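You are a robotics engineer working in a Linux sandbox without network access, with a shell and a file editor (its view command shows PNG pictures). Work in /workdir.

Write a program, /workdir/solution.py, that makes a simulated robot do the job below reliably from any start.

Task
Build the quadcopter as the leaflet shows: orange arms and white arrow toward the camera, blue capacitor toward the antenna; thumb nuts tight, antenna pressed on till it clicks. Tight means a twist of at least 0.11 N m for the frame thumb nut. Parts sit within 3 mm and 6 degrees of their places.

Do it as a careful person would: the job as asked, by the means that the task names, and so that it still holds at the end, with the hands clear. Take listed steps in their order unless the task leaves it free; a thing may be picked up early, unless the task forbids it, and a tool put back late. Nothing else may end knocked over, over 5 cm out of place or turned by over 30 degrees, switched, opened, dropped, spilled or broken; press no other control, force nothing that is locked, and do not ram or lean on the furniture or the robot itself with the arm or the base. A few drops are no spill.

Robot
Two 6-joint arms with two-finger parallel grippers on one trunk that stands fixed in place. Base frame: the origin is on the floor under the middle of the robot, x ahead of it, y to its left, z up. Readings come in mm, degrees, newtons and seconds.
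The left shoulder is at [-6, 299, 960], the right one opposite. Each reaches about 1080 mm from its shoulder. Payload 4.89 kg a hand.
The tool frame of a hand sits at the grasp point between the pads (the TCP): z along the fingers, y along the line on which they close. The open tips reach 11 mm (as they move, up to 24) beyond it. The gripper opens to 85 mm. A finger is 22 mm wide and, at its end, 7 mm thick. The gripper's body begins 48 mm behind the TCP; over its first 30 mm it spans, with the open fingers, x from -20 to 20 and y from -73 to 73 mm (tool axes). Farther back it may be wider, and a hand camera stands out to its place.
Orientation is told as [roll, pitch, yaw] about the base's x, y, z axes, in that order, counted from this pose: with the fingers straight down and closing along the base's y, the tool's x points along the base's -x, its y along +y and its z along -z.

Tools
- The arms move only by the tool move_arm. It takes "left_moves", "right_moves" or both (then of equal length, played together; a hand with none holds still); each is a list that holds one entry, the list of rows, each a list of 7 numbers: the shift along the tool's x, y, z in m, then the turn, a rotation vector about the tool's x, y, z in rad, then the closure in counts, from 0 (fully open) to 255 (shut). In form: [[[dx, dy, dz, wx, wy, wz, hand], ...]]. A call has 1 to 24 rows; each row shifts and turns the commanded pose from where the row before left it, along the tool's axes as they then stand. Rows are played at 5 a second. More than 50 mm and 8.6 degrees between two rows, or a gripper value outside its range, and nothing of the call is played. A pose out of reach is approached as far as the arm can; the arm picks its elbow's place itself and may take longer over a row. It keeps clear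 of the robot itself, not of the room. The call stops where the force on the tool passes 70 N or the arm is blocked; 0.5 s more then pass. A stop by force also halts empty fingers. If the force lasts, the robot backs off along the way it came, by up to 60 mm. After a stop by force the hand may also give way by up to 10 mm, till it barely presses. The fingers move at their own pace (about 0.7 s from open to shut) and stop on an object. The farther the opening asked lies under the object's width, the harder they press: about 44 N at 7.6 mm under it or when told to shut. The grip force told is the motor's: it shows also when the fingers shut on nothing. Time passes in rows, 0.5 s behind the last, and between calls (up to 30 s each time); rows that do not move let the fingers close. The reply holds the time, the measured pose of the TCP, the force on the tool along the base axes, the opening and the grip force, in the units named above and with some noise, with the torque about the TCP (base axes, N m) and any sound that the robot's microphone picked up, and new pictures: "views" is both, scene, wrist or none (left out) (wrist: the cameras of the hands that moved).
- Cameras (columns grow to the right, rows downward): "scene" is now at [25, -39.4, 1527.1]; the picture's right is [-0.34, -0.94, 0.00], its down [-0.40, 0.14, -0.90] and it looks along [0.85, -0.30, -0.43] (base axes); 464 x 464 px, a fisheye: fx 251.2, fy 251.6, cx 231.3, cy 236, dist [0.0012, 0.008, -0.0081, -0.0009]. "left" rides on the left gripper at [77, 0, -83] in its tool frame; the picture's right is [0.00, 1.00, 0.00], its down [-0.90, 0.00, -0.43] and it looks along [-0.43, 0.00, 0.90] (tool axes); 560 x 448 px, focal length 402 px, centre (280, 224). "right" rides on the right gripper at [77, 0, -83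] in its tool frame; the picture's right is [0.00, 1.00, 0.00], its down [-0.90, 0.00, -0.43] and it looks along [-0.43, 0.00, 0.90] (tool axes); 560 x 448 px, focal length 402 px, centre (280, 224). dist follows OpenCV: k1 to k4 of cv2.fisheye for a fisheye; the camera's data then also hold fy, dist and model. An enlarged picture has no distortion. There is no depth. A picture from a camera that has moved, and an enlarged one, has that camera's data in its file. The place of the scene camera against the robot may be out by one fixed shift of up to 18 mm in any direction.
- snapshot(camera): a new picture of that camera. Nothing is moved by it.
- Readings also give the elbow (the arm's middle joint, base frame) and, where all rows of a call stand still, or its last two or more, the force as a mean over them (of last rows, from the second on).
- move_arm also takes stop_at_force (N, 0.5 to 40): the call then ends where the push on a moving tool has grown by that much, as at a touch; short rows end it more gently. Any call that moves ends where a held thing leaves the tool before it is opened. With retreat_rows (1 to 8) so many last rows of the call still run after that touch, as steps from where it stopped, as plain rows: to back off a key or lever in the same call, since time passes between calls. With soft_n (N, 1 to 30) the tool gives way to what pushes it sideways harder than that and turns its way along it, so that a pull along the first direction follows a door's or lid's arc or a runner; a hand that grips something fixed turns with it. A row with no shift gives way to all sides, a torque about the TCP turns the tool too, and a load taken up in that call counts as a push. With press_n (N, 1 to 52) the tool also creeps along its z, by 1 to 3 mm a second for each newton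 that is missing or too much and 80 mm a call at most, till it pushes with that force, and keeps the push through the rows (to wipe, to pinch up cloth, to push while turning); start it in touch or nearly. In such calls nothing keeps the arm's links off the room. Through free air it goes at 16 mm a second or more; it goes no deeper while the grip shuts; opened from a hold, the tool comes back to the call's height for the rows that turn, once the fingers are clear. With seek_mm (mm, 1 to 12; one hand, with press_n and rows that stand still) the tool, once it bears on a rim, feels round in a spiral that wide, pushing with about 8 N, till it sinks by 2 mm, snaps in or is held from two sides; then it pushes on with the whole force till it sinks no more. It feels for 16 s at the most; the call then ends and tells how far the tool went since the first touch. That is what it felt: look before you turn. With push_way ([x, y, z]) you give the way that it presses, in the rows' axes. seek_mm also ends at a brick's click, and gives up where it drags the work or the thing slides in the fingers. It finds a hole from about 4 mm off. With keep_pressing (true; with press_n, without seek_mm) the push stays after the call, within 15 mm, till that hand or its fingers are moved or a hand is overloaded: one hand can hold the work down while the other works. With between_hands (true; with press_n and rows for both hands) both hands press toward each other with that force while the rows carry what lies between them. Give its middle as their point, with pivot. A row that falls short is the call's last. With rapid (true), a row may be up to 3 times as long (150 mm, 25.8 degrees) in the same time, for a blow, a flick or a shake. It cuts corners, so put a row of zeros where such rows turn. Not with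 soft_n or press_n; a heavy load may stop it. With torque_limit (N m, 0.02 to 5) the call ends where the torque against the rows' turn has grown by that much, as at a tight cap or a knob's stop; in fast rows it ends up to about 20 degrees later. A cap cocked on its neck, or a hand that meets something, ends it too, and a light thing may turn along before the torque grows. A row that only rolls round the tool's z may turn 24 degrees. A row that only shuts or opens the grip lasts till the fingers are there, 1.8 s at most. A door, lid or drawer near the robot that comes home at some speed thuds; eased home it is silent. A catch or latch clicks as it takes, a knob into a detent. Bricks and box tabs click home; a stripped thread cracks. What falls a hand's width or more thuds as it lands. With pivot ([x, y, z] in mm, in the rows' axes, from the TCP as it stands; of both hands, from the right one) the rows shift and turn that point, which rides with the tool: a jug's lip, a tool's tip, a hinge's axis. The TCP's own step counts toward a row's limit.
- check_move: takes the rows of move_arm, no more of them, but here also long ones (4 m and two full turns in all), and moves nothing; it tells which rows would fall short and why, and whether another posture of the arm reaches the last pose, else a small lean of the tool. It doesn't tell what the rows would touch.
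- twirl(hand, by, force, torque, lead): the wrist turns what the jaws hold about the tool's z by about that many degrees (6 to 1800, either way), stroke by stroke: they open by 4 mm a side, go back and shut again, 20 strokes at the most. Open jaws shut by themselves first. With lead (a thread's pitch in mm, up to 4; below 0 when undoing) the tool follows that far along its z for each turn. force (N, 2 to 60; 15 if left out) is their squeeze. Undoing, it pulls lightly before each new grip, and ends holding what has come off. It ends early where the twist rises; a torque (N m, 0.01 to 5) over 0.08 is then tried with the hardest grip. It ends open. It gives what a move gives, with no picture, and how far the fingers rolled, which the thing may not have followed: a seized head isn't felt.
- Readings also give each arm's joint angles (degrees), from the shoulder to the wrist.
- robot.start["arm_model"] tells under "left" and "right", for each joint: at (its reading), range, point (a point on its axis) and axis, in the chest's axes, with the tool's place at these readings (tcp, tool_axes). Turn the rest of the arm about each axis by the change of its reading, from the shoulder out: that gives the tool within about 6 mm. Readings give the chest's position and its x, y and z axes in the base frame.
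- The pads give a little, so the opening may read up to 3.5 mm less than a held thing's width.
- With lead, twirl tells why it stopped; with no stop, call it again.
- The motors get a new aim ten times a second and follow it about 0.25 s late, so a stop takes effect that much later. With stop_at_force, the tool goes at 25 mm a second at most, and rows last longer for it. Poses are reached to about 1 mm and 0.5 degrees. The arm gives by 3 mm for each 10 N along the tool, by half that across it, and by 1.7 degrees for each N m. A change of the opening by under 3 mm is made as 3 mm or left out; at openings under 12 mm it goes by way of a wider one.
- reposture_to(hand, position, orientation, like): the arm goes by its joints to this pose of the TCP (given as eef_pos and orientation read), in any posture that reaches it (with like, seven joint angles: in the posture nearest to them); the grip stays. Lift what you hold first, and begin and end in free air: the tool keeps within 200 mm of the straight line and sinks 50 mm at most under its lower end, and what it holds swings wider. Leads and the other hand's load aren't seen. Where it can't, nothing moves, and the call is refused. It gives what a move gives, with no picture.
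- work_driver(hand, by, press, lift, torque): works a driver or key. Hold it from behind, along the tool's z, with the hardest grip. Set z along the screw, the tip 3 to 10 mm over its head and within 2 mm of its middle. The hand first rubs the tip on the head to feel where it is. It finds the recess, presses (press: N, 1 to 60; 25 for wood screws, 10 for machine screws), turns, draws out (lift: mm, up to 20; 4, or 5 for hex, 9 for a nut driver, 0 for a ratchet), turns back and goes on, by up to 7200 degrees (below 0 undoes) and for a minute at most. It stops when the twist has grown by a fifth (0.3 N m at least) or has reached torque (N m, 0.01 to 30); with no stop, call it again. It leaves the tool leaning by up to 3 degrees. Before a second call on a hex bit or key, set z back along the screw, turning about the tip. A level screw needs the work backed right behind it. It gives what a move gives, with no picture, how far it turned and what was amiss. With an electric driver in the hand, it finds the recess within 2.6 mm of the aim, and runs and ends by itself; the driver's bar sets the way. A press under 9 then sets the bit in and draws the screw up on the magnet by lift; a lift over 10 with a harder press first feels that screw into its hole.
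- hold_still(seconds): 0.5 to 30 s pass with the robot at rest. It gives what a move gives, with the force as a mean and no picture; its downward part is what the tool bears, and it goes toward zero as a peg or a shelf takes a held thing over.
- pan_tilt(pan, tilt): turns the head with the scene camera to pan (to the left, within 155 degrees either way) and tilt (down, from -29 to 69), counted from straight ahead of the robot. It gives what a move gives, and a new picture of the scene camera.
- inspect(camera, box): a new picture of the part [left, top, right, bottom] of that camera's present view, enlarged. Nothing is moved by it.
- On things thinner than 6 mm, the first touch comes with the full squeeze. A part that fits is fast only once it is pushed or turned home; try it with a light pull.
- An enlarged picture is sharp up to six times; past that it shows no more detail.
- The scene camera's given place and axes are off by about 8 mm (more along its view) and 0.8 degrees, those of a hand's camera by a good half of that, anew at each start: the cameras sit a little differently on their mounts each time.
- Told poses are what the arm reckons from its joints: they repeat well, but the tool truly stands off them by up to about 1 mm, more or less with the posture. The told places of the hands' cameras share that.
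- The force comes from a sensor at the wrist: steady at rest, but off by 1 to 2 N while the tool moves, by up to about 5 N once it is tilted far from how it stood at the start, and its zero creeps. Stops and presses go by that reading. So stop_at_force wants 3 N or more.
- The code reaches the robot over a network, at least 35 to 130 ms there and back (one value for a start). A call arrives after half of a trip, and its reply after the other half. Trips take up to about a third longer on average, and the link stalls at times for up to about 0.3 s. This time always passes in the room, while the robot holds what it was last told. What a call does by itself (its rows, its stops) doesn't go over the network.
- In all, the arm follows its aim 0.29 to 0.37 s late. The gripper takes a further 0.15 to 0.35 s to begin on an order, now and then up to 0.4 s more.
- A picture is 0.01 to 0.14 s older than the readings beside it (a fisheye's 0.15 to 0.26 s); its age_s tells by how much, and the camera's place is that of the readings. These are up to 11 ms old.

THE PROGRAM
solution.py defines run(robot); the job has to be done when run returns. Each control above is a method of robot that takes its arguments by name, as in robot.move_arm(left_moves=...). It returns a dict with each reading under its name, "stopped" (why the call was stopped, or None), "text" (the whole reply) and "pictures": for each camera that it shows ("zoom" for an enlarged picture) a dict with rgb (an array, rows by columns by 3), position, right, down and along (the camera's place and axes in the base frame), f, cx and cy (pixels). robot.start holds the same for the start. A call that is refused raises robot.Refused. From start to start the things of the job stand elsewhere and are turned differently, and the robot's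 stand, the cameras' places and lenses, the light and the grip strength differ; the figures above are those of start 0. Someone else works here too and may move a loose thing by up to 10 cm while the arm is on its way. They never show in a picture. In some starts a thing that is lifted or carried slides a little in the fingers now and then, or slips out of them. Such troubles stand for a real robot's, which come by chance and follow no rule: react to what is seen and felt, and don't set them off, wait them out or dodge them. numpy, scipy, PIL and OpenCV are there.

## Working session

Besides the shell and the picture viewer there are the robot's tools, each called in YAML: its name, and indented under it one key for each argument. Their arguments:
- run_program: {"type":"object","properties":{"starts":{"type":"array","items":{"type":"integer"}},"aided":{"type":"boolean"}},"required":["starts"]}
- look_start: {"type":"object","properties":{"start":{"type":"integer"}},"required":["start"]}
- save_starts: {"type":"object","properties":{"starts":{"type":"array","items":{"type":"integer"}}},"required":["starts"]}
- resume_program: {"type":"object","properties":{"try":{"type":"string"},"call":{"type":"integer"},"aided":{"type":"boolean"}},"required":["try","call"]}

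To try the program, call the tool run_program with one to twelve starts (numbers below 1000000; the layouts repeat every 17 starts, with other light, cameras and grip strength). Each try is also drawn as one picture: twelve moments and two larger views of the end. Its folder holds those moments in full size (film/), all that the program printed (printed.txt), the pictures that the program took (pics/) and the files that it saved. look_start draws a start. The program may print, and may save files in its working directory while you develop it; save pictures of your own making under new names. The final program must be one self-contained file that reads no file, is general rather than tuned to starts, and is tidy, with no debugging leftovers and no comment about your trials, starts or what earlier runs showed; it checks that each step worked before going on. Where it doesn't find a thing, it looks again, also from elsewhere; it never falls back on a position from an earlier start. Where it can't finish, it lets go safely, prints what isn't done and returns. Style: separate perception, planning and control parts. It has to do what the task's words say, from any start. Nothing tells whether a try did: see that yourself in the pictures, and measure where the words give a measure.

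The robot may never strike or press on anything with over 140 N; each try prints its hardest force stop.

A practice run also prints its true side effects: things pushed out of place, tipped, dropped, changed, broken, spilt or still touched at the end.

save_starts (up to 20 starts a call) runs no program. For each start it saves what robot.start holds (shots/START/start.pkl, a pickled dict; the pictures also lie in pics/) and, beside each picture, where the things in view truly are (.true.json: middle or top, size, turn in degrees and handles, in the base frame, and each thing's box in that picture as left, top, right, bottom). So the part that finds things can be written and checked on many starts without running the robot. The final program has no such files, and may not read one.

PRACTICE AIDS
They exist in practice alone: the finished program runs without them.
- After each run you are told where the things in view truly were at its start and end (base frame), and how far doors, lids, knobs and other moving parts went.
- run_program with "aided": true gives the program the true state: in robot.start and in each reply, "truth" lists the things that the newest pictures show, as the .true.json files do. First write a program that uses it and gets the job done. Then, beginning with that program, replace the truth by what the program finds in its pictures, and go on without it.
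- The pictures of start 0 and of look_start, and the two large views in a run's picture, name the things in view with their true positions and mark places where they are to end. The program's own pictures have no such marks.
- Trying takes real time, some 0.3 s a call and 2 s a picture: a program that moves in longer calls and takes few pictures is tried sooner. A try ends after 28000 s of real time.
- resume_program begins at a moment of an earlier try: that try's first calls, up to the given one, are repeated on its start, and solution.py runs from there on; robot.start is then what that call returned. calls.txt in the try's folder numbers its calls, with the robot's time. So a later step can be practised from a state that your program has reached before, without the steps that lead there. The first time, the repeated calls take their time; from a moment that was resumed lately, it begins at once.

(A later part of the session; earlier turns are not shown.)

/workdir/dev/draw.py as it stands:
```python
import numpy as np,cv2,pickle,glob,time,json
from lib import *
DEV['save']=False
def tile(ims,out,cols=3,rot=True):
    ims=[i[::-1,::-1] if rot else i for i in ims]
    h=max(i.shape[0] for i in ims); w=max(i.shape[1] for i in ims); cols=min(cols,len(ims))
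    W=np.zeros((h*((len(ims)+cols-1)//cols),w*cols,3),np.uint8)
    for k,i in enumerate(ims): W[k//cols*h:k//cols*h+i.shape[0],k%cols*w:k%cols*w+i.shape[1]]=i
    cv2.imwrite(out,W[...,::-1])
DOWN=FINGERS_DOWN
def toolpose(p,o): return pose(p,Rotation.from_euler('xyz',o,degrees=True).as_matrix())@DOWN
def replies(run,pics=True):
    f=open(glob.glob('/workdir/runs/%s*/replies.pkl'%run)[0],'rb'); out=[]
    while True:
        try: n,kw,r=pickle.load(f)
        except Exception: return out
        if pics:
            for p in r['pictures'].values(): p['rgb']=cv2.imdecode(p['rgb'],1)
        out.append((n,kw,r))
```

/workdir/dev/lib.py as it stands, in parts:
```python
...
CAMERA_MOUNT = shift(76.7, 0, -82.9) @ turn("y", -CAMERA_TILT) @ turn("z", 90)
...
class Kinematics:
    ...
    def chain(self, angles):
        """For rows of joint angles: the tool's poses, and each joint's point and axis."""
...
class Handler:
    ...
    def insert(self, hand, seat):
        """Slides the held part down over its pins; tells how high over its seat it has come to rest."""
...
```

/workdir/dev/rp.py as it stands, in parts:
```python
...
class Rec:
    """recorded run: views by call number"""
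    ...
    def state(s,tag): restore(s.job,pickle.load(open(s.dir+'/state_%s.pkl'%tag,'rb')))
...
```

```bash
cd /workdir; for s in 13 14; do echo "--- $s"; grep -E "DROP|TROUBLE|ADMITTED|plan |fell|=== |pressed|dragged| shut " runs/027_start$s/log.txt | cut -c1-230 | head -95; done
```

```text
--- 13
#57 plan bottom plate right 0.25 (864.46 -298.97 740.28 y55.96 l0.10) False (790.00 -300.00 740.00 y90.00 l0.00) grip 58 [0.00 0.00 -23.69 | 0.00 0.00 0.00] 5.00
#67  shut 58.10 [-0.19 -0.02 -0.28 | 0.12 -0.13 -0.01] [0.5 0.3 0.5]
#76 === trial thumb nut
#85  shut 17.90 [-0.14 -0.41 -0.47 | -0.10 -0.20 0.12] [0.8 0.1 0.3]
#90 DROP thumb nut (732.50 -416.60 776.83 y-29.91 l23.23) 0.00
#99    ADMITTED err [-0.   0.9  0. ] yaw 0 lean 180/180
#99 plan thumb nut right 9.79 (673.99 -402.09 751.97 y-159.90 l180.00) False (767.02 -520.15 755.95 y176.57 l90.00) grip 18 [-16.91 0.00 12.33 | -155.88 0.00 -90.00] 5.00
#109  shut 17.20 [-2.19 0.14 1.50 | -0.04 0.17 -0.05] [ 1.1 -0.9  0.7]
#118 plan thumb nut right 9.66 (767.48 -520.57 752.98 y116.74 l90.09) False (770.00 -515.00 744.02 y-15.00 l0.00) grip 17 [21.91 0.00 -29.36 | 0.00 -36.00 0.00] 5.00
#124 plan standoff right 0.34 (783.62 -469.50 744.16 y-2.17 l0.01) False (830.00 -410.00 740.00 y-15.00 l0.00) grip 10.50 [0.00 0.00 -37.59 | 0.00 0.00 0.00] 5.00
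#133  shut 10.50 [-0.25 0.72 -0.00 | 0.23 0.16 -0.07] [0.9 0.7 0.5]
#142 plan thumb nut right 7.87 (768.01 -519.76 752.94 y152.00 l90.00) False (770.00 -515.00 744.02 y-15.00 l0.00) grip 17 [18.41 0.00 -29.36 | 0.00 -36.00 0.00] 5.00
#151  shut 0.00 [-0.69 -0.41 -0.68 | 0.04 -0.40 -0.03] [2.  1.5 2.9]
#152 TROUBLE the fingers did not close on the thumb nut
#160 plan thumb nut right 12.50 (766.83 -521.66 752.91 y-145.53 l90.00) False (770.00 -515.00 744.02 y-15.00 l0.00) grip 17 [21.91 0.00 -29.36 | 0.00 -36.00 0.00] 5.00
#170  shut 0.00 [0.68 -0.26 -0.38 | 0.08 0.12 -0.27] [2.5 1.1 2.6]
#171 TROUBLE the fingers did not close on the thumb nut
#179 plan thumb nut right 15.59 (766.63 -520.74 752.81 y152.85 l90.01) False (770.00 -515.00 744.02 y-15.00 l0.00) grip 17 [18.41 0.00 -29.36 | 0.00 -36.00 0.00] 5.00
#185 plan thumb nut right 17.60 (765.89 -520.69 752.62 y63.58 l89.99) False (770.00 -515.00 744.02 y-15.00 l0.00) grip 17 [21.91 0.00 -29.36 | 0.00 -36.00 0.00] 5.00
#195  shut 0.00 [0.31 -0.14 -0.68 | 0.05 0.02 -0.03] [2.2 1.2 3.3]
#196 TROUBLE the fingers did not close on the thumb nut
#204 plan thumb nut right 18.13 (765.97 -520.58 753.00 y154.65 l90.00) False (770.00 -515.00 744.02 y-15.00 l0.00) grip 17 [18.41 0.00 -29.36 | 0.00 -36.00 0.00] 5.00
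#210 plan thumb nut right 10.34 (765.51 -520.74 752.67 y66.50 l90.00) False (770.00 -515.00 747.02 y60.00 l0.00) grip 18 [20.24 0.00 -25.25 | 90.00 -0.00 -155.88] 5.00
#221  shut 16.80 [1.45 0.10 2.84 | 0.11 -0.29 0.19] [1.8 1.3 2.3]
#230 plan thumb nut right 0.03 (769.58 -514.59 744.05 y60.46 l0.31) True (769.60 -330.80 788.94 y0.24 l0.00) grip 17 [0.00 0.00 -27.52 | 0.00 0.00 0.00] 5.00
#239  shut 18.30 [0.56 -0.28 -0.23 | 0.30 0.10 -0.22] [1.1 0.6 0.4]
#247 === result thumb nut OK
#247 === trial nose camera
#257  shut 32.00 [-0.43 0.71 -0.55 | -0.11 -0.24 0.11] [-0.6 -0.3  1.1]
#262 DROP nose camera (725.84 33.86 782.97 y-61.76 l36.99) 0.00
#272    ADMITTED err [ 0.3  1.3 -0.2] yaw 1 lean 91/91
#272 plan nose camera right 15.54 (723.04 28.93 760.98 y-14.32 l91.49) False (767.88 -158.67 743.00 y60.00 l0.00) grip 17 [1.55 39.79 -20.41 | 46.72 46.72 -80.93] 5.00
#284  shut 16.80 [1.80 -0.67 2.31 | -0.18 -0.12 0.33] [ 0.3 -1.  -2.2]
#293 plan nose camera right 1.43 (768.02 -158.34 740.10 y60.10 l0.21) True (790.20 -236.71 750.94 y90.24 l0.00) grip 32 [1.50 0.00 -29.63 | 0.00 0.00 0.00] 5.00
#302  shut 32.00 [0.18 0.02 -0.29 | 0.15 0.16 -0.11] [0.6 0.8 0.6]
#310 === result nose camera OK
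#310 === trial antenna
#320  shut 17.60 [0.00 -0.21 -0.55 | -0.03 0.25 0.11] [ 0.  -0.3  0.5]
#325 DROP antenna (822.81 -157.84 778.54 y-5.13 l28.75) 0.00
#336    ADMITTED err [0.4 0.7 1. ] yaw 0 lean 87/88
#336 plan antenna right 10.73 (821.33 -154.75 746.44 y156.40 l87.47) False (800.00 -125.00 743.00 y120.00 l0.00) grip 12 [22.93 0.00 -24.64 | 90.00 -0.00 -155.88] 2.50
#346  shut 12.10 [1.95 -0.77 2.80 | -0.24 0.02 -0.26] [ 1.9  1.7 -0.2]
#355 plan antenna right 0.01 (799.22 -124.89 739.59 y120.04 l0.10) True (791.41 -381.84 755.03 y-14.96 l0.02) grip 17.60 [0.00 0.00 -77.51 | 0.00 0.00 0.00] 5.00
#358 plan teal motor arm left 0.65 (794.83 47.73 752.17 y-91.98 l1.54) False (736.99 100.00 745.92 y0.00 l5.40) grip 12.40 [-48.00 0.00 -21.58 | 0.00 0.00 0.00] 5.00
#368  shut 12.50 [-0.47 0.40 0.21 | 0.02 -0.25 -0.25] [-0.5 -0.2  0.5]
#377 plan antenna left 10.40 (770.91 -98.26 755.15 y-19.55 l91.58) False (785.00 -20.00 744.00 y-15.00 l0.00) grip 17.60 [19.33 0.00 -75.58 | 0.00 -45.00 0.00] 2.50
#387  shut 17.60 [-0.03 -0.07 -0.68 | 0.00 -0.07 -0.10] [-1.2  0.1 -0.5]
#396 plan antenna right 0.04 (785.70 -20.24 744.74 y-15.07 l0.38) True (791.41 -381.84 755.03 y-14.96 l0.02) grip 17.60 [0.00 0.00 -77.51 | 0.00 0.00 0.00] 5.00
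#406  shut 17.20 [0.19 0.59 -1.04 | 0.07 0.34 0.17] [1.3 0.8 0.6]
#414 === result antenna OK
#414 === trial thumb nut
#423  shut 17.20 [-0.35 -0.09 -0.32 | 0.10 0.01 0.32] [0.7 0.8 0.6]
#428 DROP thumb nut (865.92 -378.26 786.46 y-93.91 l48.98) 0.00
#438    ADMITTED err [ 0.4  0.8 -0.1] yaw 0 lean 90/90
#438 plan thumb nut right 3.93 (850.33 -352.68 748.86 y85.00 l89.99) False (865.15 -302.02 751.95 y-33.43 l90.00) grip 18 [-20.56 0.00 -5.92 | 0.00 90.00 0.00] 5.00
#447  shut 16.80 [-0.21 0.28 -0.49 | -0.00 -0.20 -0.33] [0.8 0.9 0.8]
#456 plan thumb nut right 3.59 (865.03 -302.17 748.73 y29.71 l89.83) False (865.15 -302.02 751.95 y120.00 l90.00) grip 12 [-0.05 -21.64 -5.95 | -0.00 -127.28 -127.28] 5.00
#465  shut 12.10 [0.62 0.04 0.56 | 0.00 0.10 0.42] [ 1.1  0.7 -0.4]
#474 plan thumb nut right 3.59 (864.99 -302.23 749.06 y119.79 l89.92) False (865.15 -302.02 751.95 y120.00 l90.00) grip 12 [-0.05 -21.64 -5.95 | -0.00 -127.28 -127.28] 5.00
#483  shut 12.10 [-1.10 1.08 -0.10 | 0.29 0.20 0.03] [0.6 1.2 0.3]
#492 plan thumb nut right 3.61 (865.21 -302.13 749.21 y120.04 l90.29) False (865.15 -302.02 751.95 y120.00 l90.00) grip 12 [-0.05 -21.64 -5.95 | -0.00 -127.28 -127.28] 5.00
#501  shut 12.10 [0.87 -0.16 0.74 | -0.28 -0.10 -0.14] [1.2 1.  0.1]
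#510 plan thumb nut right 3.58 (864.98 -302.07 748.91 y119.73 l90.02) False (865.15 -302.02 751.95 y120.00 l90.00) grip 12 [-0.05 -21.64 -5.95 | -0.00 -127.28 -127.28] 5.00
#519  shut 12.10 [0.36 -0.09 0.27 | -0.30 -0.10 -0.14] [0.7 0.8 0. ]
#528 plan thumb nut right 10.93 (865.06 -302.40 749.31 y119.95 l89.87) False (890.00 -245.00 743.02 y-90.00 l0.00) grip 18 [-17.66 0.00 -25.24 | 0.00 75.00 0.00] 5.00
#534 plan thumb nut right 3.57 (864.96 -302.46 748.83 y-167.60 l90.01) False (865.15 -302.02 751.95 y120.00 l90.00) grip 12 [-0.05 -21.64 -5.95 | -0.00 -127.28 -127.28] 5.00
#543  shut 12.10 [-0.13 -0.18 0.29 | -0.19 -0.20 0.33] [ 0.9  1.  -0.2]
#552 plan thumb nut right 3.58 (865.14 -301.66 749.16 y120.15 l90.04) False (865.15 -302.02 751.95 y120.00 l90.00) grip 12 [-0.05 -21.64 -5.95 | -0.00 -127.28 -127.28] 5.00
#561  shut 12.10 [0.14 0.32 0.00 | 0.11 0.20 -0.12] [1.1 0.5 0.1]
#570 plan thumb nut right 3.58 (865.06 -301.47 749.25 y120.37 l90.04) False (865.15 -302.02 751.95 y120.00 l90.00) grip 12 [-0.05 -21.64 -5.95 | -0.00 -127.28 -127.28] 5.00
#579  shut 12.10 [-0.35 0.84 -0.20 | -0.40 -0.10 -0.07] [1.2 0.8 0. ]
#588 plan thumb nut right 10.81 (865.91 -301.64 749.32 y120.19 l89.60) False (890.00 -245.00 743.02 y-90.00 l0.00) grip 18 [-17.66 0.00 -25.24 | 0.00 75.00 0.00] 5.00
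#594 plan thumb nut right 3.57 (865.54 -301.97 748.88 y-168.70 l90.01) False (865.15 -302.02 751.95 y120.00 l90.00) grip 12 [-0.05 -21.64 -5.95 | -0.00 -127.28 -127.28] 5.00
#603  shut 12.10 [-0.06 -0.39 0.29 | 0.09 -0.40 0.22] [ 1.3  0.8 -0.4]
#612 plan thumb nut right 3.58 (864.46 -301.61 749.18 y119.99 l90.03) False (865.15 -302.02 751.95 y120.00 l90.00) grip 12 [-0.05 -21.64 -5.95 | -0.00 -127.28 -127.28] 5.00
#621  shut 12.10 [0.66 -0.38 0.62 | 0.51 -0.10 -0.14] [ 1.   0.8 -0.1]
#630 === result thumb nut FAILED too many tries
#630 === trial standoff
#639  shut 10.90 [-0.01 -0.09 -0.10 | -0.08 0.08 -0.02] [0.8 0.5 0.6]
#644 DROP standoff (825.28 -354.21 822.91 y-2.93 l62.26) 0.00
#653    ADMITTED err [-0.4  1.   0.5] yaw 0 lean 90/90
#653 plan standoff right 6.31 (866.42 -352.19 745.47 y18.08 l90.00) True (769.28 -331.47 758.47 y0.07 l0.02) grip 10.50 [22.39 0.00 -36.63 | 0.00 -45.00 0.00] 5.00
#662  shut 10.10 [-0.25 0.14 0.25 | -0.09 0.20 0.19] [ 0.6 -0.3 -3.2]
#670 === result standoff OK
#670 === trial flight controller
#680  shut 39.40 [0.00 -0.08 2.13 | 0.03 -0.05 0.02] [1.4 0.7 2.5]
#685 DROP flight controller (921.21 -481.59 818.96 y-104.14 l56.02) 0.00
#694    ADMITTED err [0.1 0.7 0.4] yaw -0 lean 10/9
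#694 plan flight controller right 1.99 (930.75 -511.38 748.44 y-149.04 l9.95) True (790.23 -299.45 769.49 y90.07 l0.02) grip 39 [3.94 0.00 -24.41 | 0.00 -10.00 0.00] 5.00
#705  shut 38.60 [-0.09 -0.05 2.16 | -0.11 0.06 -0.01] [1.2 0.9 2.7]
#714 === result flight controller OK
#714 === trial top plate
#724  shut 58.10 [0.52 -0.10 5.26 | 0.16 -0.02 0.00] [1.5 1.  2.4]
#725 TROUBLE the right arm did not get there (stopped in row 5 (right hand): the held thing left the tool; the commanded pose is now the measured one)
#734    ADMITTED err [0.2 0.6 0.7] yaw 0 lean 1/0
--- 14
#57 plan bottom plate right 0.47 (831.30 -194.82 739.82 y-105.64 l0.14) False (790.00 -190.00 740.00 y-90.00 l0.00) grip 58 [0.00 0.00 -23.69 | 0.00 0.00 0.00] 5.00
#67  shut 58.00 [-0.53 0.60 0.67 | -0.01 -0.17 0.08] [-0.4  0.5  0.2]
#76 === trial speed controller
#86  shut 42.10 [0.51 0.70 1.35 | 0.13 -0.14 -0.11] [-0.3  0.5  2.9]
#91 DROP speed controller (827.52 -332.63 792.47 y-90.43 l29.71) 0.00
#101    ADMITTED err [-0.6  0.9  1.5] yaw 0 lean 16/16
#101 plan speed controller right 1.06 (826.57 -336.83 751.12 y-88.85 l16.15) True (789.87 -189.74 761.43 y-89.87 l0.01) grip 42 [-3.87 0.00 -24.01 | 0.00 10.00 0.00] 5.00
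#111  shut 42.10 [0.15 -0.42 2.32 | -0.08 0.07 -0.04] [-0.6  0.4  3. ]
#119 === result speed controller OK
#119 === trial flight controller
#125 TROUBLE the flight controller does not look as it should
#133    ADMITTED err [0.1 0.5 0.6] yaw 0 lean 0/0
#143  shut 38.90 [-0.33 0.81 -1.13 | -0.10 0.18 0.05] [-0.1  0.2  2.8]
#148 DROP flight controller (827.52 -320.47 811.52 y-95.88 l55.10) 0.00
#157    ADMITTED err [0.1 0.3 0.3] yaw 180 lean 180/180
#157 plan flight controller right 13.86 (901.10 -311.73 748.27 y76.87 l179.99) False (783.06 -668.35 760.93 y60.00 l75.00) grip 39 [12.49 0.00 17.67 | 173.87 -0.00 -46.59] 5.00
#167  shut 38.90 [0.40 0.09 0.91 | 0.11 0.16 0.03] [-1.  -0.5  5.4]
#171 TROUBLE the right arm did not get there (stopped in row 2 (right hand): the arm was blocked (hand on something outside); the commanded pose is now the measured one)
#173 TROUBLE the right arm did not get there (stopped in row 5 (right hand): the arm was blocked (hand on something outside); the commanded pose is now the measured one)
#175 TROUBLE the right arm did not get there (stopped in row 8 (right hand): the arm was blocked; the commanded pose is now the measured one)
#179 TROUBLE the right arm did not get there (stopped in row 3 (right hand): the arm was blocked (forearm on something outside); the commanded pose is now the measured one)
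#183 TROUBLE the right arm did not get there (stopped in row 2 (right hand): the arm was blocked (forearm on something outside); the commanded pose is now the measured one)
#187 TROUBLE the right arm did not get there (stopped in row 3 (right hand): the arm was blocked (forearm on something outside); the commanded pose is now the measured one)
#191 === result flight controller FAILED dev limit
#191 === trial thumb nut
#197 TROUBLE the flight controller has left the fingers
#199 TROUBLE the right arm did not get there (stopped in row 17 (right hand): the arm was blocked (forearm on something outside); the commanded pose is now the measured one)
#201 TROUBLE the right arm did not get there (stopped in row 3 (right hand): the arm was blocked (forearm on something outside); the commanded pose is now the measured one)
#203 TROUBLE the right arm did not get there (stopped in row 3 (right hand): the arm was blocked (forearm on something outside); the commanded pose is now the measured one)
#205 === result thumb nut FAILED too many tries
#205 === trial nose camera
#206 TROUBLE the flight controller has left the fingers
#224  shut 32.00 [0.09 0.18 -0.75 | 0.12 0.25 0.07] [0.  0.1 1.5]
#229 DROP nose camera (752.49 59.88 827.05 y-91.61 l68.17) 0.00
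#238    ADMITTED err [-0.9 -0.4  0.5] yaw -77 lean 90/90
#238 plan nose camera left 12.07 (750.73 68.45 754.27 y16.28 l90.00) False (755.00 -39.23 743.00 y90.00 l0.00) grip 16 [-31.61 0.00 -32.07 | -46.59 0.00 -173.87] 5.00
#245 plan nose camera left 13.04 (750.75 68.70 754.18 y108.90 l90.02) False (755.00 -39.23 743.00 y90.00 l0.00) grip 16 [-32.61 0.00 -33.81 | -46.59 0.00 -173.87] 5.00
#255  shut 15.60 [-2.84 0.09 1.28 | -0.01 0.48 -0.02] [-2.2 -3.1  2.3]
#265 plan nose camera right 1.49 (755.30 -39.08 740.02 y90.06 l0.06) True (790.24 -251.76 750.92 y-89.83 l0.03) grip 32 [1.50 0.00 -29.63 | 0.00 0.00 0.00] 5.00
#268 TROUBLE the flight controller has left the fingers
#272 TROUBLE the right arm did not get there (stopped in row 8 (right hand): the arm was blocked (forearm on something outside); the commanded pose is now the measured one)
#274 TROUBLE the right arm did not get there (stopped in row 4 (right hand): the arm was blocked (forearm on something outside); the commanded pose is now the measured one)
#276 TROUBLE the right arm did not get there (stopped in row 3 (right hand): the arm was blocked (forearm on something outside); the commanded pose is now the measured one)
#278 TROUBLE the right arm did not get there (stopped in row 3 (right hand): the arm was blocked (forearm on something outside); the commanded pose is now the measured one)
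#280 TROUBLE the right arm did not get there (stopped in row 4 (right hand): the arm was blocked (forearm on something outside); the commanded pose is now the measured one)
#282 === result nose camera FAILED dev limit
#282 === trial top plate
#284 === result top plate FAILED noscramble
#284 === trial antenna
#285 TROUBLE the flight controller has left the fingers
#302  shut 17.70 [0.25 0.00 0.24 | -0.02 0.11 0.34] [0.  0.2 1.5]
#307 DROP antenna (857.05 156.31 780.64 y49.37 l44.72) 0.00
#316    ADMITTED no truth
#316 plan antenna right 16.48 (844.71 142.56 770.58 y38.02 l105.16) False (830.00 -305.00 743.00 y-90.00 l0.00) grip 5 [-25.28 -0.03 -42.42 | 0.00 75.00 0.00] 5.00
#320 TROUBLE the flight controller has left the fingers
#324 TROUBLE the right arm did not get there (stopped in row 3 (right hand): the arm was blocked (forearm on something outside); the commanded pose is now the measured one)
#326 TROUBLE the right arm did not get there (stopped in row 5 (right hand): the arm was blocked (forearm on something outside); the commanded pose is now the measured one)
#328 TROUBLE the right arm did not get there (stopped in row 3 (right hand): the arm was blocked (forearm on something outside); the commanded pose is now the measured one)
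#330 TROUBLE the right arm did not get there (stopped in row 3 (right hand): the arm was blocked (forearm on something outside); the commanded pose is now the measured one)
#332 TROUBLE the right arm did not get there (stopped in row 3 (right hand): the arm was blocked (forearm on something outside); the commanded pose is now the measured one)
#334 === result antenna FAILED dev limit
#334 === trial thumb nut
#335 TROUBLE the flight controller has left the fingers
#337 TROUBLE the right arm did not get there (stopped in row 17 (right hand): the arm was blocked (forearm on something outside); the commanded pose is now the measured one)
#339 TROUBLE the right arm did not get there (stopped in row 3 (right hand): the arm was blocked (forearm on something outside); the commanded pose is now the measured one)
#341 TROUBLE the right arm did not get there (stopped in row 4 (right hand): the arm was blocked (forearm on something outside); the commanded pose is now the measured one)
#343 === result thumb nut FAILED too many tries
#343 === trial standoff
#344 TROUBLE the flight controller has left the fingers
#346 TROUBLE the right arm did not get there (stopped in row 14 (right hand): the arm was blocked (forearm on something outside); the commanded pose is now the measured one)
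#348 TROUBLE the right arm did not get there (stopped in row 5 (right hand): the arm was blocked (forearm on something outside); the commanded pose is now the measured one)
#350 TROUBLE the right arm did not get there (stopped in row 3 (right hand): the arm was blocked (forearm on something outside); the commanded pose is now the measured one)
#352 === result standoff FAILED too many tries
#352 === trial clamp plate
#353 TROUBLE the flight controller has left the fingers
#355 TROUBLE the right arm did not get there (stopped in row 13 (right hand): the arm was blocked (forearm on something outside); the commanded pose is now the measured one)
#357 TROUBLE the right arm did not get there (stopped in row 2 (right hand): the arm was blocked (forearm on something outside); the commanded pose is now the measured one)
#359 TROUBLE the right arm did not get there (stopped in row 2 (right hand): the arm was blocked (forearm on something outside); the commanded pose is now the measured one)
#361 === result clamp plate FAILED too many tries
```

```bash
cd /workdir && cat dev/rl.py; python3 dev/rl.py 027_start14 166 184 | cut -c1-330; python3 - <<'E'
import sys; sys.path.insert(0,'/workdir/dev')
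from rp import *
r=Rec('027_start14',190)
for n in range(166,184):
    name,kw,x=r.R[n]
    if 'right_joint angles' in x: print(n,x['right_joint angles'],x['right_elbow'],x['right_eef_pos'],x['right_orientation'])
m=r.R[0][2]['arm_model']['right']; print(m)
E
```

```text
import sys,pickle,glob
f=open(glob.glob('/workdir/runs/%s'%sys.argv[1])[0]+'/replies.pkl','rb'); a,b=int(sys.argv[2]),int(sys.argv[3]); n=0
while n<=b:
    try: name,kw,r=pickle.load(f)
    except Exception: break
    if n>=a:
        side='left' if 'left_moves' in kw or kw.get('camera')=='left' else 'right'
        rows=kw.get(side+'_moves',[[]])[0]
        print(n,name,side[0],len(rows),{k:v for k,v in kw.items() if 'moves' not in k},'hand',rows[-1][-1] if rows else '',*[r.get(k) for k in('time',side+'_eef_pos',side+'_gripper_width',side+'_grip_force',side+'_force','heard')],(r.get('stopped') or '')[:150])
    n+=1
166 move_arm r 5 {'stop_at_force': 3} hand 108 367.2 [898.5, -324.7, 763.4] 49.2 0.0 [0.2, 0.7, 2.4] None 
167 move_arm r 1 {} hand 255 369.1 [898.4, -324.6, 764.9] 38.9 33.4 [-1.0, -0.5, 5.4] None 
168 move_arm r 5 {} hand 255 370.8 [898.6, -323.7, 792.1] 38.9 33.2 [0.1, 0.5, 0.5] None 
169 inspect r 0 {'camera': 'right', 'box': [178, 226, 359, 372]} hand  None None None None None None 
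170 move_arm r 24 {} hand 255 376.5 [793.0, -636.9, 820.9] 38.9 33.7 [-1.1, 1.4, 0.3] None 
171 move_arm r 5 {} hand 255 377.5 [794.1, -638.3, 823.1] 38.9 33.5 [-1.5, 1.0, 0.6] None stopped in row 2 (right hand): the arm was blocked (hand on something outside); the commanded pose is now the measured one
172 hold_still r 0 {'seconds': 0.5} hand  378.6 [793.6, -638.1, 822.8] 38.9 33.3 [-1.6, 1.1, 0.8] None 
173 move_arm r 10 {} hand 255 380.5 [793.2, -644.2, 822.1] 38.9 33.3 [-0.8, 1.2, 0.1] None stopped in row 5 (right hand): the arm was blocked (hand on something outside); the commanded pose is now the measured one
174 hold_still r 0 {'seconds': 0.5} hand  381.6 [793.3, -644.3, 822.1] 38.9 33.5 [-1.5, 1.1, 0.6] None 
175 move_arm r 10 {} hand 255 384.2 [780.4, -684.4, 804.8] 38.9 33.7 [-0.5, 1.2, 0.7] None stopped in row 8 (right hand): the arm was blocked; the commanded pose is now the measured one
176 hold_still r 0 {'seconds': 0.5} hand  385.2 [780.4, -684.5, 804.8] 38.9 33.3 [-0.8, 0.9, 1.0] None 
177 move_arm r 7 {} hand 255 387.9 [780.4, -689.1, 804.3] 38.9 33.7 [-1.2, 1.4, 1.0] None 
178 hold_still r 0 {'seconds': 0.5} hand  389.0 [780.4, -689.1, 804.3] 38.9 32.7 [-1.2, 1.4, 0.7] None 
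179 move_arm r 3 {} hand 255 390.0 [782.6, -691.8, 804.2] 38.9 33.5 [-1.7, 1.1, 0.7] None stopped in row 3 (right hand): the arm was blocked (forearm on something outside); the commanded pose is now the measured one
180 hold_still r 0 {'seconds': 0.5} hand  391.1 [782.7, -691.8, 804.0] 38.9 33.4 [-1.4, 1.3, 0.9] None 
181 move_arm r 7 {} hand 255 393.8 [780.8, -689.8, 805.0] 38.9 32.9 [-1.0, 1.3, 0.5] None 
182 hold_still r 0 {'seconds': 0.5} hand  394.9 [780.8, -689.8, 805.0] 38.9 33.0 [-1.4, 1.2, 0.7] None 
183 move_arm r 3 {} hand 255 395.8 [782.6, -691.6, 804.4] 38.9 32.8 [-1.0, 1.0, 0.9] None stopped in row 2 (right hand): the arm was blocked (forearm on something outside); the commanded pose is now the measured one
184 hold_still r 0 {'seconds': 0.5} hand  396.9 [782.9, -691.7, 804.5] 38.9 33.3 [-1.5, 1.3, 0.6] None 
166 [-11.1, 59.5, 0.0, 62.1, 122.7, 59.9, -87.6] [420.9, -483.9, 1176.0] [898.5, -324.7, 763.4] [0.0, -30.1, 76.8]
167 [-11.0, 59.4, 0.0, 61.9, 122.4, 60.2, -87.8] [420.1, -483.1, 1176.0] [898.4, -324.6, 764.9] [-0.1, -29.8, 77.1]
168 [-11.0, 57.3, 0.0, 61.6, 120.0, 60.2, -87.8] [412.0, -480.9, 1190.0] [898.6, -323.7, 792.1] [0.0, -29.8, 77.1]
170 [-43.6, 57.8, 0.0, 65.1, 78.7, 28.3, 21.5] [326.0, -662.9, 1186.0] [793.0, -636.9, 820.9] [44.2, 61.7, -65.1]
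171 [-43.6, 57.7, 0.0, 65.3, 79.2, 27.9, 23.6] [324.9, -663.0, 1186.9] [794.1, -638.3, 823.1] [42.4, 62.7, -67.7]
172 [-43.6, 57.7, 0.0, 65.2, 79.0, 28.0, 23.4] [324.9, -663.0, 1186.9] [793.6, -638.1, 822.8] [42.3, 62.8, -67.7]
173 [-43.9, 58.9, 0.0, 62.8, 75.4, 28.4, 22.8] [327.1, -667.0, 1180.0] [793.2, -644.2, 822.1] [40.6, 64.4, -69.1]
174 [-43.9, 58.8, 0.0, 62.8, 75.5, 28.3, 22.7] [327.1, -667.0, 1180.0] [793.3, -644.3, 822.1] [40.7, 64.3, -69.0]
175 [-46.1, 69.1, 0.0, 44.0, 52.6, 33.6, 23.5] [340.1, -701.0, 1112.0] [780.4, -684.4, 804.8] [5.9, 74.1, -99.9]
176 [-46.1, 69.0, 0.0, 44.1, 52.7, 33.6, 23.6] [340.1, -701.0, 1112.0] [780.4, -684.5, 804.8] [6.0, 74.1, -99.8]
177 [-46.2, 70.9, 0.0, 40.6, 50.0, 34.3, 23.4] [342.9, -705.0, 1099.0] [780.4, -689.1, 804.3] [3.0, 74.3, -102.2]
178 [-46.2, 70.9, 0.0, 40.6, 50.0, 34.3, 23.4] [342.9, -705.0, 1099.0] [780.4, -689.1, 804.3] [3.0, 74.3, -102.2]
179 [-46.2, 71.2, 0.0, 39.8, 49.7, 34.3, 23.1] [343.0, -706.0, 1096.9] [782.6, -691.8, 804.2] [4.4, 74.2, -100.8]
180 [-46.2, 71.0, 0.0, 40.1, 50.0, 34.3, 23.4] [342.9, -705.0, 1097.9] [782.7, -691.8, 804.0] [4.2, 74.1, -101.0]
181 [-46.3, 71.4, 0.0, 39.7, 49.0, 34.3, 23.2] [344.0, -706.1, 1096.0] [780.8, -689.8, 805.0] [2.3, 74.6, -102.8]
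182 [-46.3, 71.4, 0.0, 39.7, 49.0, 34.3, 23.2] [344.0, -706.1, 1096.0] [780.8, -689.8, 805.0] [2.3, 74.6, -102.8]
183 [-46.2, 71.1, 0.0, 39.9, 49.6, 34.3, 23.2] [342.9, -706.0, 1098.1] [782.6, -691.6, 804.4] [3.7, 74.3, -101.4]
{'at': [-16.33, 11.14, 0.0, 92.77, 103.9, 89.96, -16.25], 'range': [[-170.0, 170.0], [-95.0, 112.0], [0.0, 0.0], [2.0, 164.0], [-66.0, 273.0], [-170.0, 170.0], [-175.0, 175.0]], 'point': [[60.0, -420.0, 0.0], [98.8, -287.6, 0.0], [98.8, -287.6, 0.0], [140.8, -436.4, 417.0], [505.9, -543.4, 322.7], [541.7, -421.5, 322.7], [637.6, -449.6, 222.7]], 'axis': [[0.0, 0.0, 1.0], [0.2812, 0.9596, 0.0], [0.0, 0.0, 0.0], [0.2812, 0.9596, 0.0], [-0.2812, -0.9596, 0.0], [-0.9596, 0.2812, 0.0003], [0.0, 0.0008, -1.0]], 'slides': [False, False, False, False, False, False, False], 'tcp': [637.6, -449.5, 80.6], 'tool_axes': [[-1.0, 0.0015, 0.0], [0.0015, 1.0, 0.0008], [0.0, 0.0008, -1.0]]}
```

View /workdir/runs/027_start14/film.png

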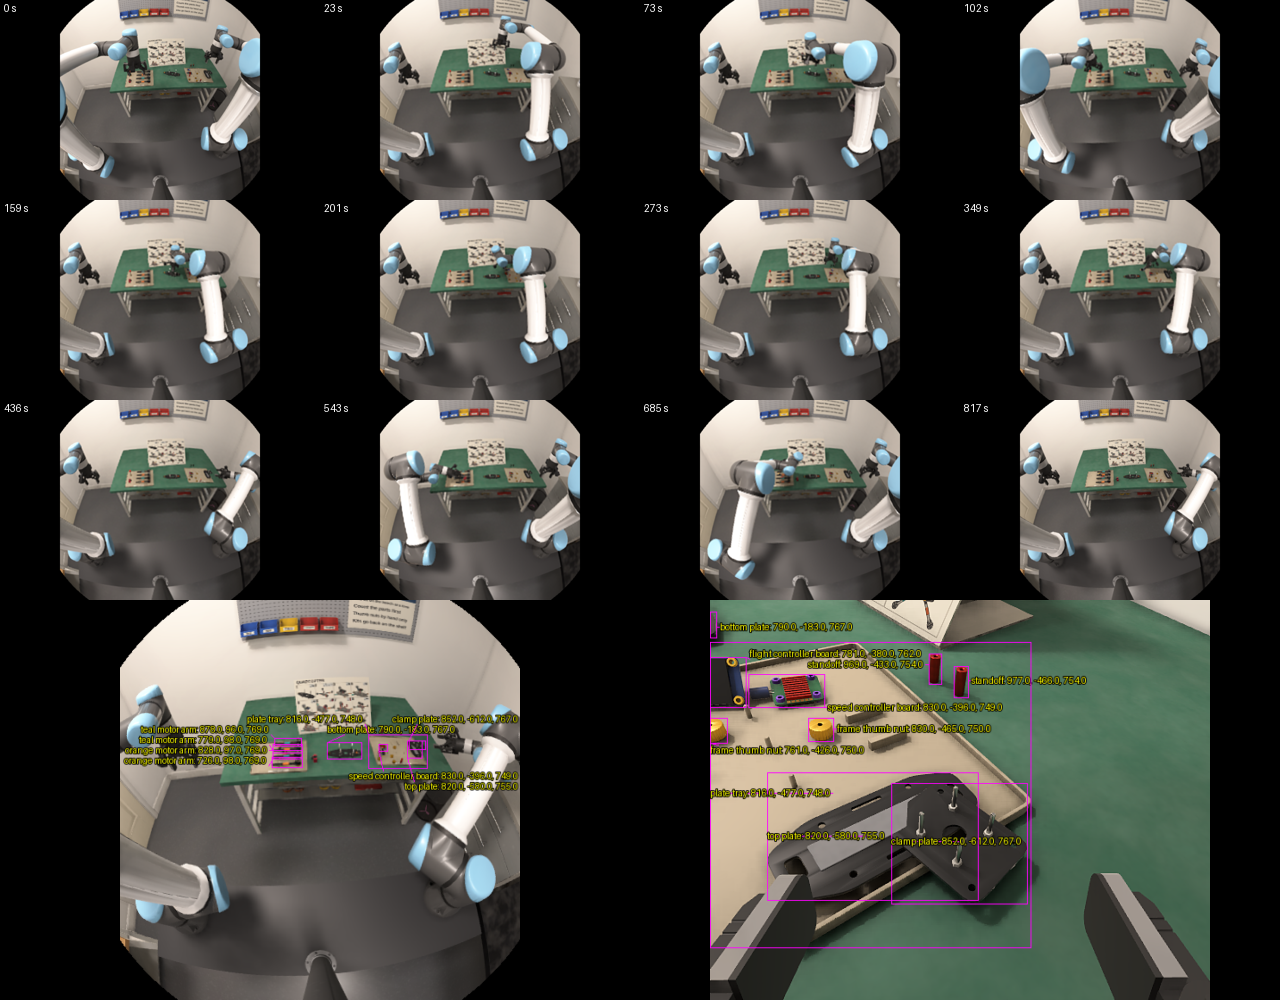

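```bash
cd /workdir && ls shots | head -30; ls runs/027_start14/film; python3 - <<'E'
import cv2,numpy as np,glob
ims=[]
for s in range(17):
    f=glob.glob('/workdir/shots/%d/pics/*scene.png'%s)
    if f:
        im=cv2.imread(f[0]); im=cv2.resize(im,(320,320)); cv2.putText(im,str(s),(5,20),0,0.7,(0,255,255),2); ims.append(im)
print(len(ims))
while len(ims)%5: ims.append(ims[0]*0)
cv2.imwrite('/workdir/pics/a.png',np.vstack([np.hstack(ims[i:i+5]) for i in range(0,len(ims),5)]))
E
```

```text
0
1
10
11
12
13
14
15
16
2
3
4
5
6
7
8
9
00_0s.png
01_23s.png
02_73s.png
03_102s.png
04_159s.png
05_201s.png
06_273s.png
07_349s.png
08_436s.png
09_543s.png
10_685s.png
11_817s.png
17
```

View /workdir/pics/a.png

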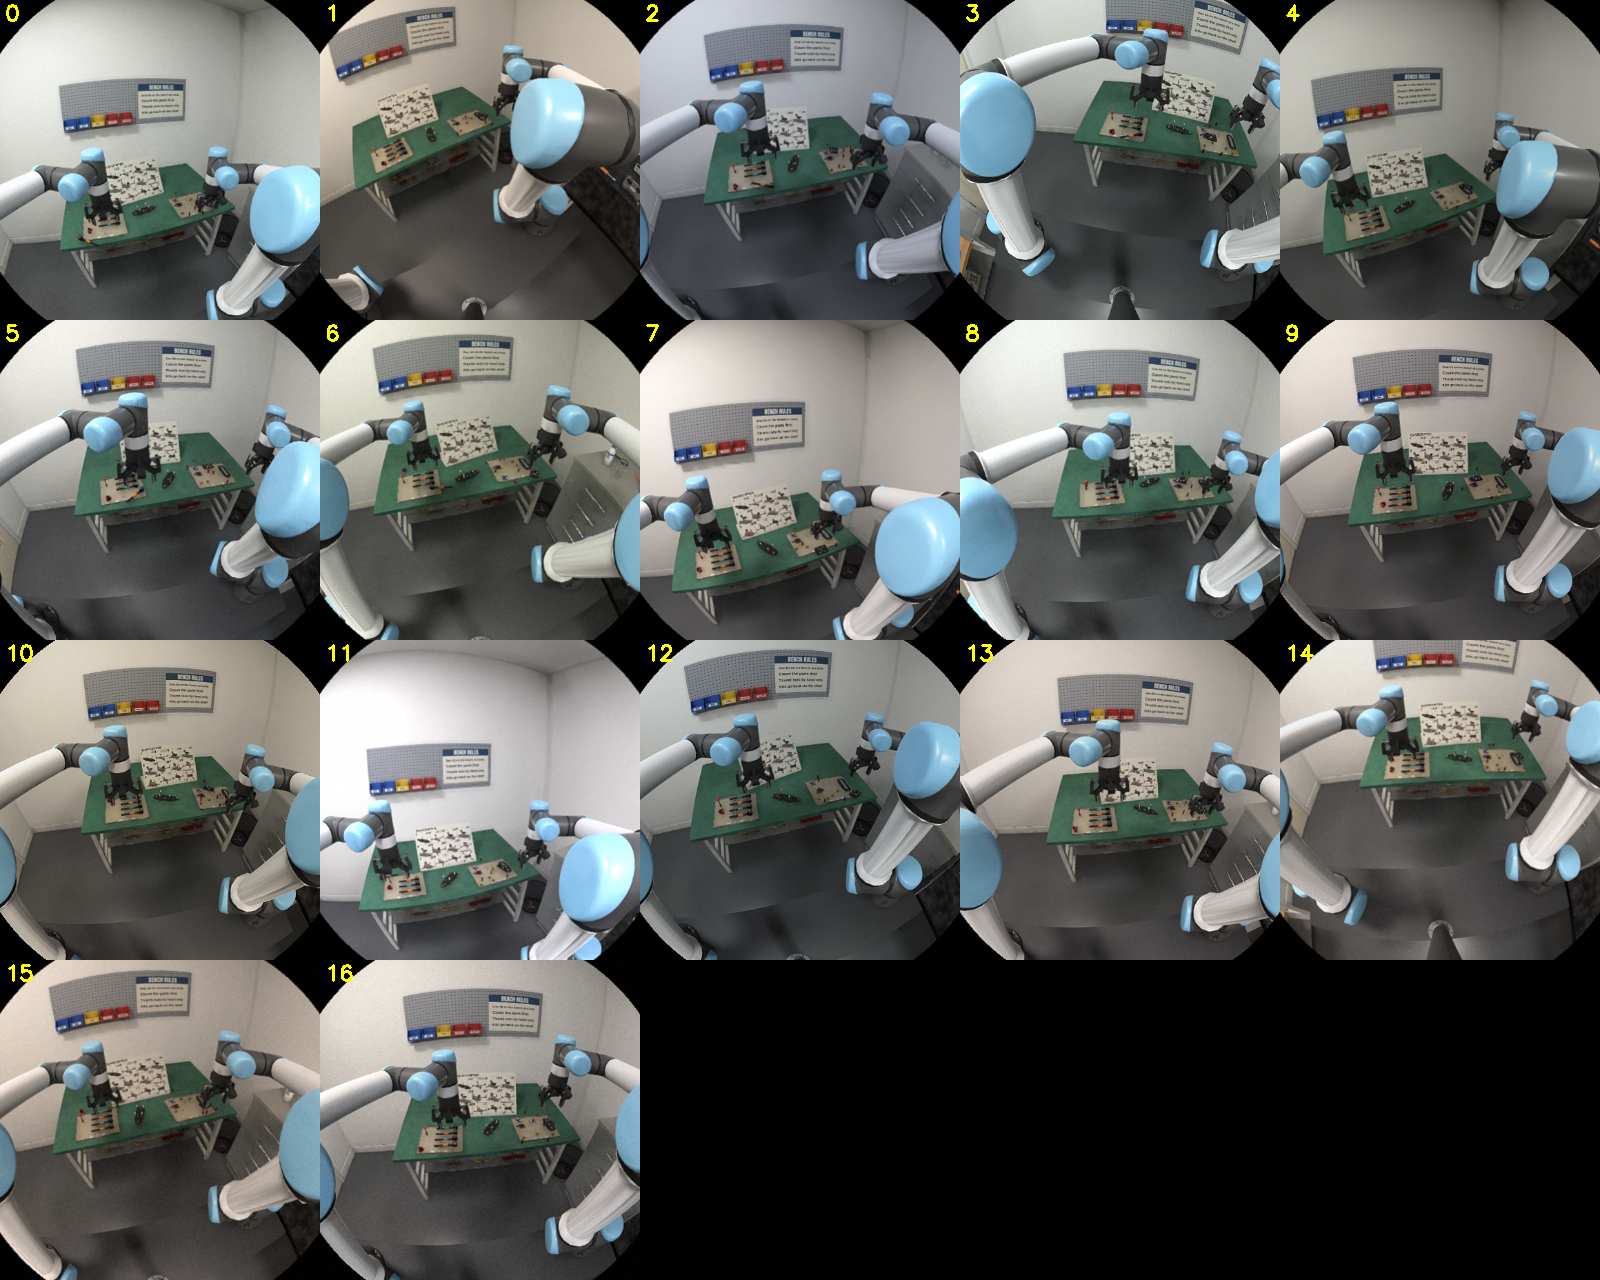

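```bash
cd /workdir && cat src/ce_fixtures.py; cat > /tmp/p.py <<'E'
import sys; sys.path.insert(0,'/workdir/dev')
from rp import *
r=Rec('027_start14',190); r.state('survey'); print(r.b.outline)
k=r.H['right'].kinematics
for n in (171,173,175,179):
    a=np.array(r.R[n][2]['right_joint angles'])[k.used]; T,P,A=k.chain(a[None]); print(n,P[0,2:].round(),T[0,:3,3].round(),T[0,:3,2].round(2), (T[0]@CAMERA_MOUNT)[:3,3].round())
for run in sorted(glob.glob('/workdir/runs/02[3457]*')):
    try: d=pickle.load(open(run+'/state_survey.pkl','rb'))
    except Exception: continue
    print(run[-12:],[tuple(np.round(l,2).tolist()) for l in d['outline']],[(n[:5],T[:2,3].round().tolist()) for n,T in d['fixtures']])
im=cv2.imread(glob.glob('/workdir/shots/6/pics/*scene.png')[0]); im2=cv2.imread(glob.glob('/workdir/shots/15/pics/*scene.png')[0])
cv2.imwrite('/workdir/pics/a.png',np.hstack([cv2.resize(i[100:400,264:],None,fx=3.5,fy=3.5,interpolation=cv2.INTER_CUBIC) for i in (im,im2)]))
E
python3 /tmp/p.py; cat shots/6/pics/*scene.json
```

```text
class Mosaic:
    """The mat and the pale things on it as several views show them, on a plan of the bench."""

    CELL = 2.0

    def __init__(self, views):
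        self.grid = np.moveaxis(np.mgrid[400:1400:self.CELL, -1100:600:self.CELL], 0, -1)
        points = np.dstack([self.grid, np.full(self.grid.shape[:2], TABLE_Z + 3)])
        total = 0
        for view in views:
            sight = Sight(view)
            layers = np.dstack([sight.chances["mat"], sight.chances["tray"] + sight.chances["white"],
                                np.ones_like(sight.clear)]) * sight.clear[..., None]
            total = total + cv2.remap(layers, np.float32(sight.project(points)), None, cv2.INTER_LINEAR)
        self.mat, self.pale = np.moveaxis(total[..., :2] / np.maximum(total[..., 2:], 0.5), -1, 0)

    def outline(self):
        """The mat's edge, as lines that have it on their negative side."""
        green = ndimage.binary_opening(self.mat > 0.5, np.ones((7, 7)))
        corners = cv2.convexHull(np.float32(self.grid[green]))
        return ConvexHull(cv2.approxPolyDP(corners, 3, True)[:, 0]).equations

    def tray(self, kind, side):
        """The tray in the left (1) or right (-1) part of the bench: a pale oblong with the mat round it."""
        offsets = np.moveaxis(np.mgrid[-100:101, -100:101], 0, -1) * self.CELL
        middle = np.average(self.grid[..., 1], weights=self.mat)
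        best = (0.0, None)
        for angle in np.arange(-30, 30, 1.5):
            depth = (kind.high[:2] - np.abs(offsets @ turn("z", angle)[:2, :2])).min(-1)
            stencil = np.float32(np.sign(depth) * (np.abs(depth) < 16))
            scores = cv2.filter2D(self.pale - self.mat, -1, stencil / np.abs(stencil).sum(), borderType=0)
            scores[side * (self.grid[..., 1] - middle) < 0] = 0
            if scores.max() > best[0]:
                best = scores.max(), shift(*self.grid.reshape(-1, 2)[scores.argmax()], TABLE_Z) @ turn("z", angle)
        if best[0] < 0.35:
            raise Trouble(f"the {kind.name} is not in sight")
        return Body(kind, best[1])

    def leaflet(self, trays):
        """The leaflet, from the straight line along which its pale face rises from the mat."""
        foot = (np.roll(self.mat, 2, 0) > 0.5) & (self.mat < 0.5) & (np.roll(self.pale, -3, 0) > 0.5)
        points = self.grid[foot]
        for tray in trays:
            local = (points - tray.pose[:2, 3]) @ tray.pose[:2, :2]
            points = points[(np.abs(local) > tray.shape.high[:2] + 12).any(1)]
        best = (0, None)
        for angle in np.arange(-30, 30, 0.5) if len(points) else ():
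            depths, across = (points @ turn("z", angle)[:2, :2]).T
            near = np.abs(depths - np.sort(depths)[::5, None]) < 4
            line = near[near.sum(1).argmax()]
            if line.sum() > best[0]:
                middle = np.percentile(across[line], (1, 99)).mean()
                best = line.sum(), turn("z", angle) @ shift(depths[line].mean(), middle, TABLE_Z)
                DEV['ends'] = np.ptp(np.percentile(across[line], (1, 99)))  #dev
        if best[0] < 60:
            raise Trouble("the leaflet is not in sight")
        log("   leaflet", fmt(best[1]), DEV['ends'])  #dev
        return Body(LEAFLET, best[1])
[[-9.99998592e-01 -1.67784999e-03  6.54703776e+02]
 [ 9.99120199e-01 -4.19383787e-02 -1.31716113e+03]
 [ 3.17458718e-03 -9.99994961e-01 -7.74078639e+02]
 [ 3.35568580e-03  9.99994370e-01 -4.22192254e+02]
 [ 9.83282005e-01  1.82089260e-01 -1.30521582e+03]]
171 [[ 325. -663. 1187.]
 [ 563. -890.  973.]
 [ 650. -798.  973.]
 [ 740. -761.  870.]] [ 793. -639.  822.] [ 0.38  0.86 -0.34] [ 749. -678.  919.]
173 [[ 327. -667. 1179.]
 [ 567. -899.  973.]
 [ 655. -807.  973.]
 [ 741. -768.  868.]] [ 792. -644.  821.] [ 0.36  0.87 -0.33] [ 751. -685.  918.]
175 [[ 340. -701. 1111.]
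 [ 590. -961.  958.]
 [ 681. -873.  958.]
 [ 742. -816.  843.]] [ 780. -685.  805.] [ 0.27  0.92 -0.27] [ 761. -741.  901.]
179 [[ 343. -706. 1097.]
 [ 596. -970.  956.]
 [ 688. -882.  956.]
 [ 747. -824.  841.]] [ 783. -692.  803.] [ 0.25  0.93 -0.27] [ 766. -748.  899.]
s/023_start0 [(0.99, -0.11, -1372.96), (0.0, -1.0, -874.42), (0.97, 0.24, -1312.11), (-1.0, -0.0, 702.0), (-0.96, -0.27, 439.28), (-0.83, 0.55, 407.7), (0.0, 1.0, -326.49)] [('arm t', [852.0, 38.0]), ('plate', [861.0, -585.0]), ('leafl', [1042.0, -243.0])]
s/023_start1 [(1.0, -0.04, -1340.4), (0.01, -1.0, -879.49), (0.97, 0.22, -1309.84), (-1.0, -0.0, 748.0), (-1.0, -0.05, 709.02), (-0.96, 0.29, 630.25), (-0.0, 1.0, -317.08)] [('arm t', [907.0, 29.0]), ('plate', [911.0, -586.0]), ('leafl', [1087.0, -194.0])]
s/023_start4 [(-1.0, -0.0, 654.54), (0.99, -0.11, -1375.56), (0.0, -1.0, -874.07), (0.0, 1.0, -322.0), (0.97, 0.24, -1298.54)] [('arm t', [811.0, 35.0]), ('plate', [816.0, -588.0]), ('leafl', [1015.0, -260.0])]
s/023_start7 [(-1.0, -0.0, 604.7), (0.99, -0.14, -1393.2), (-0.0, -1.0, -772.0), (0.0, 1.0, -420.0), (0.98, 0.21, -1323.91)] [('arm t', [779.0, 132.0]), ('plate', [760.0, -485.0]), ('leafl', [951.0, -263.0])]
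/024_start19 [(-1.0, -0.0, 654.62), (1.0, -0.05, -1320.83), (0.01, -1.0, -826.17), (-0.0, 1.0, -367.86), (0.98, 0.2, -1314.37)] [('arm t', [810.0, 85.0]), ('plate', [810.0, -534.0]), ('leafl', [1004.0, -139.0])]
/024_start20 [(-1.0, -0.01, 654.11), (1.0, -0.1, -1358.41), (0.0, -1.0, -774.08), (0.98, 0.22, -1304.39), (-0.01, 1.0, -416.47), (0.03, 1.0, -449.46)] [('arm t', [817.0, 134.0]), ('plate', [811.0, -484.0]), ('leafl', [1010.0, -236.0])]
/024_start22 [(0.97, 0.24, -1288.83), (-1.0, 0.0, 655.46), (-0.0, 1.0, -322.0), (0.0, -1.0, -874.01), (1.0, -0.04, -1336.12)] [('arm t', [811.0, 29.0]), ('plate', [810.0, -585.0]), ('leafl', [1006.0, -205.0])]
/024_start23 [(-1.0, -0.0, 652.7), (0.99, -0.13, -1380.59), (-0.0, -1.0, -772.0), (0.98, 0.22, -1311.41), (-0.01, 1.0, -416.02), (0.04, 1.0, -457.72)] [('arm t', [809.0, 134.0]), ('plate', [810.0, -485.0]), ('leafl', [988.0, -265.0])]
/025_start10 [(-1.0, 0.0, 701.45), (-0.0, 1.0, -322.0), (0.99, -0.16, -1417.44), (1.0, -0.0, -1398.0), (0.97, 0.25, -1302.43), (-0.95, -0.32, 392.12), (0.0, -1.0, -874.38)] [('arm t', [859.0, 36.0]), ('plate', [848.0, -580.0]), ('leafl', [1058.0, -328.0])]
/025_start11 [(-1.0, -0.0, 702.7), (0.99, -0.1, -1360.92), (0.0, -1.0, -776.4), (-0.0, 1.0, -417.53), (0.98, 0.21, -1332.09)] [('arm t', [880.0, 129.0]), ('plate', [855.0, -468.0]), ('leafl', [1017.0, -202.0])]
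s/025_start8 [(-1.0, -0.0, 654.54), (0.98, -0.19, -1423.45), (0.0, -1.0, -874.08), (0.0, 1.0, -322.0), (1.0, -0.0, -1398.0), (0.97, 0.24, -1306.26)] [('arm t', [826.0, 31.0]), ('plate', [810.0, -585.0]), ('leafl', [989.0, -319.0])]
s/025_start9 [(-1.0, -0.0, 654.62), (0.99, -0.11, -1380.67), (0.0, -1.0, -824.05), (-0.0, 1.0, -367.86), (0.97, 0.23, -1317.62)] [('arm t', [810.0, 86.0]), ('plate', [811.0, -535.0]), ('leafl', [1003.0, -239.0])]
/027_start12 [(-1.0, -0.0, 606.7), (1.0, -0.02, -1302.78), (0.0, -1.0, -775.78), (0.0, 1.0, -423.91), (0.98, 0.18, -1294.56)] [('arm t', [759.0, 130.0]), ('plate', [762.0, -486.0]), ('leafl', [966.0, -168.0])]
/027_start13 [(-1.0, -0.0, 655.08), (0.99, -0.1, -1372.72), (0.01, -1.0, -876.15), (0.0, 1.0, -322.0), (0.97, 0.23, -1315.91)] [('arm t', [810.0, 36.0]), ('plate', [830.0, -584.0]), ('leafl', [981.0, -228.0])]
/027_start14 [(-1.0, -0.0, 654.7), (1.0, -0.04, -1317.16), (0.0, -1.0, -774.08), (0.0, 1.0, -422.19), (0.98, 0.18, -1305.22)] [('arm t', [795.0, 134.0]), ('plate', [816.0, -477.0]), ('leafl', [991.0, -172.0])]
/027_start15 [(-1.0, -0.0, 654.71), (1.0, -0.06, -1345.61), (-0.0, -1.0, -772.0), (0.0, 1.0, -422.0), (0.98, 0.21, -1318.35)] [('arm t', [810.0, 135.0]), ('plate', [798.0, -472.0]), ('leafl', [961.0, -187.0])]
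{"position": [12.2, -29.8, 1490.8], "right": [-0.2901, -0.957, 0.0], "down": [-0.664, 0.2013, -0.7201], "along": [0.6891, -0.2089, -0.6939], "f": 251.2, "cx": 231.3, "cy": 236.0, "fy": 251.6, "dist": [0.0012, 0.008, -0.0081, -0.0009], "model": "fisheye", "age_s": 0.23}
```

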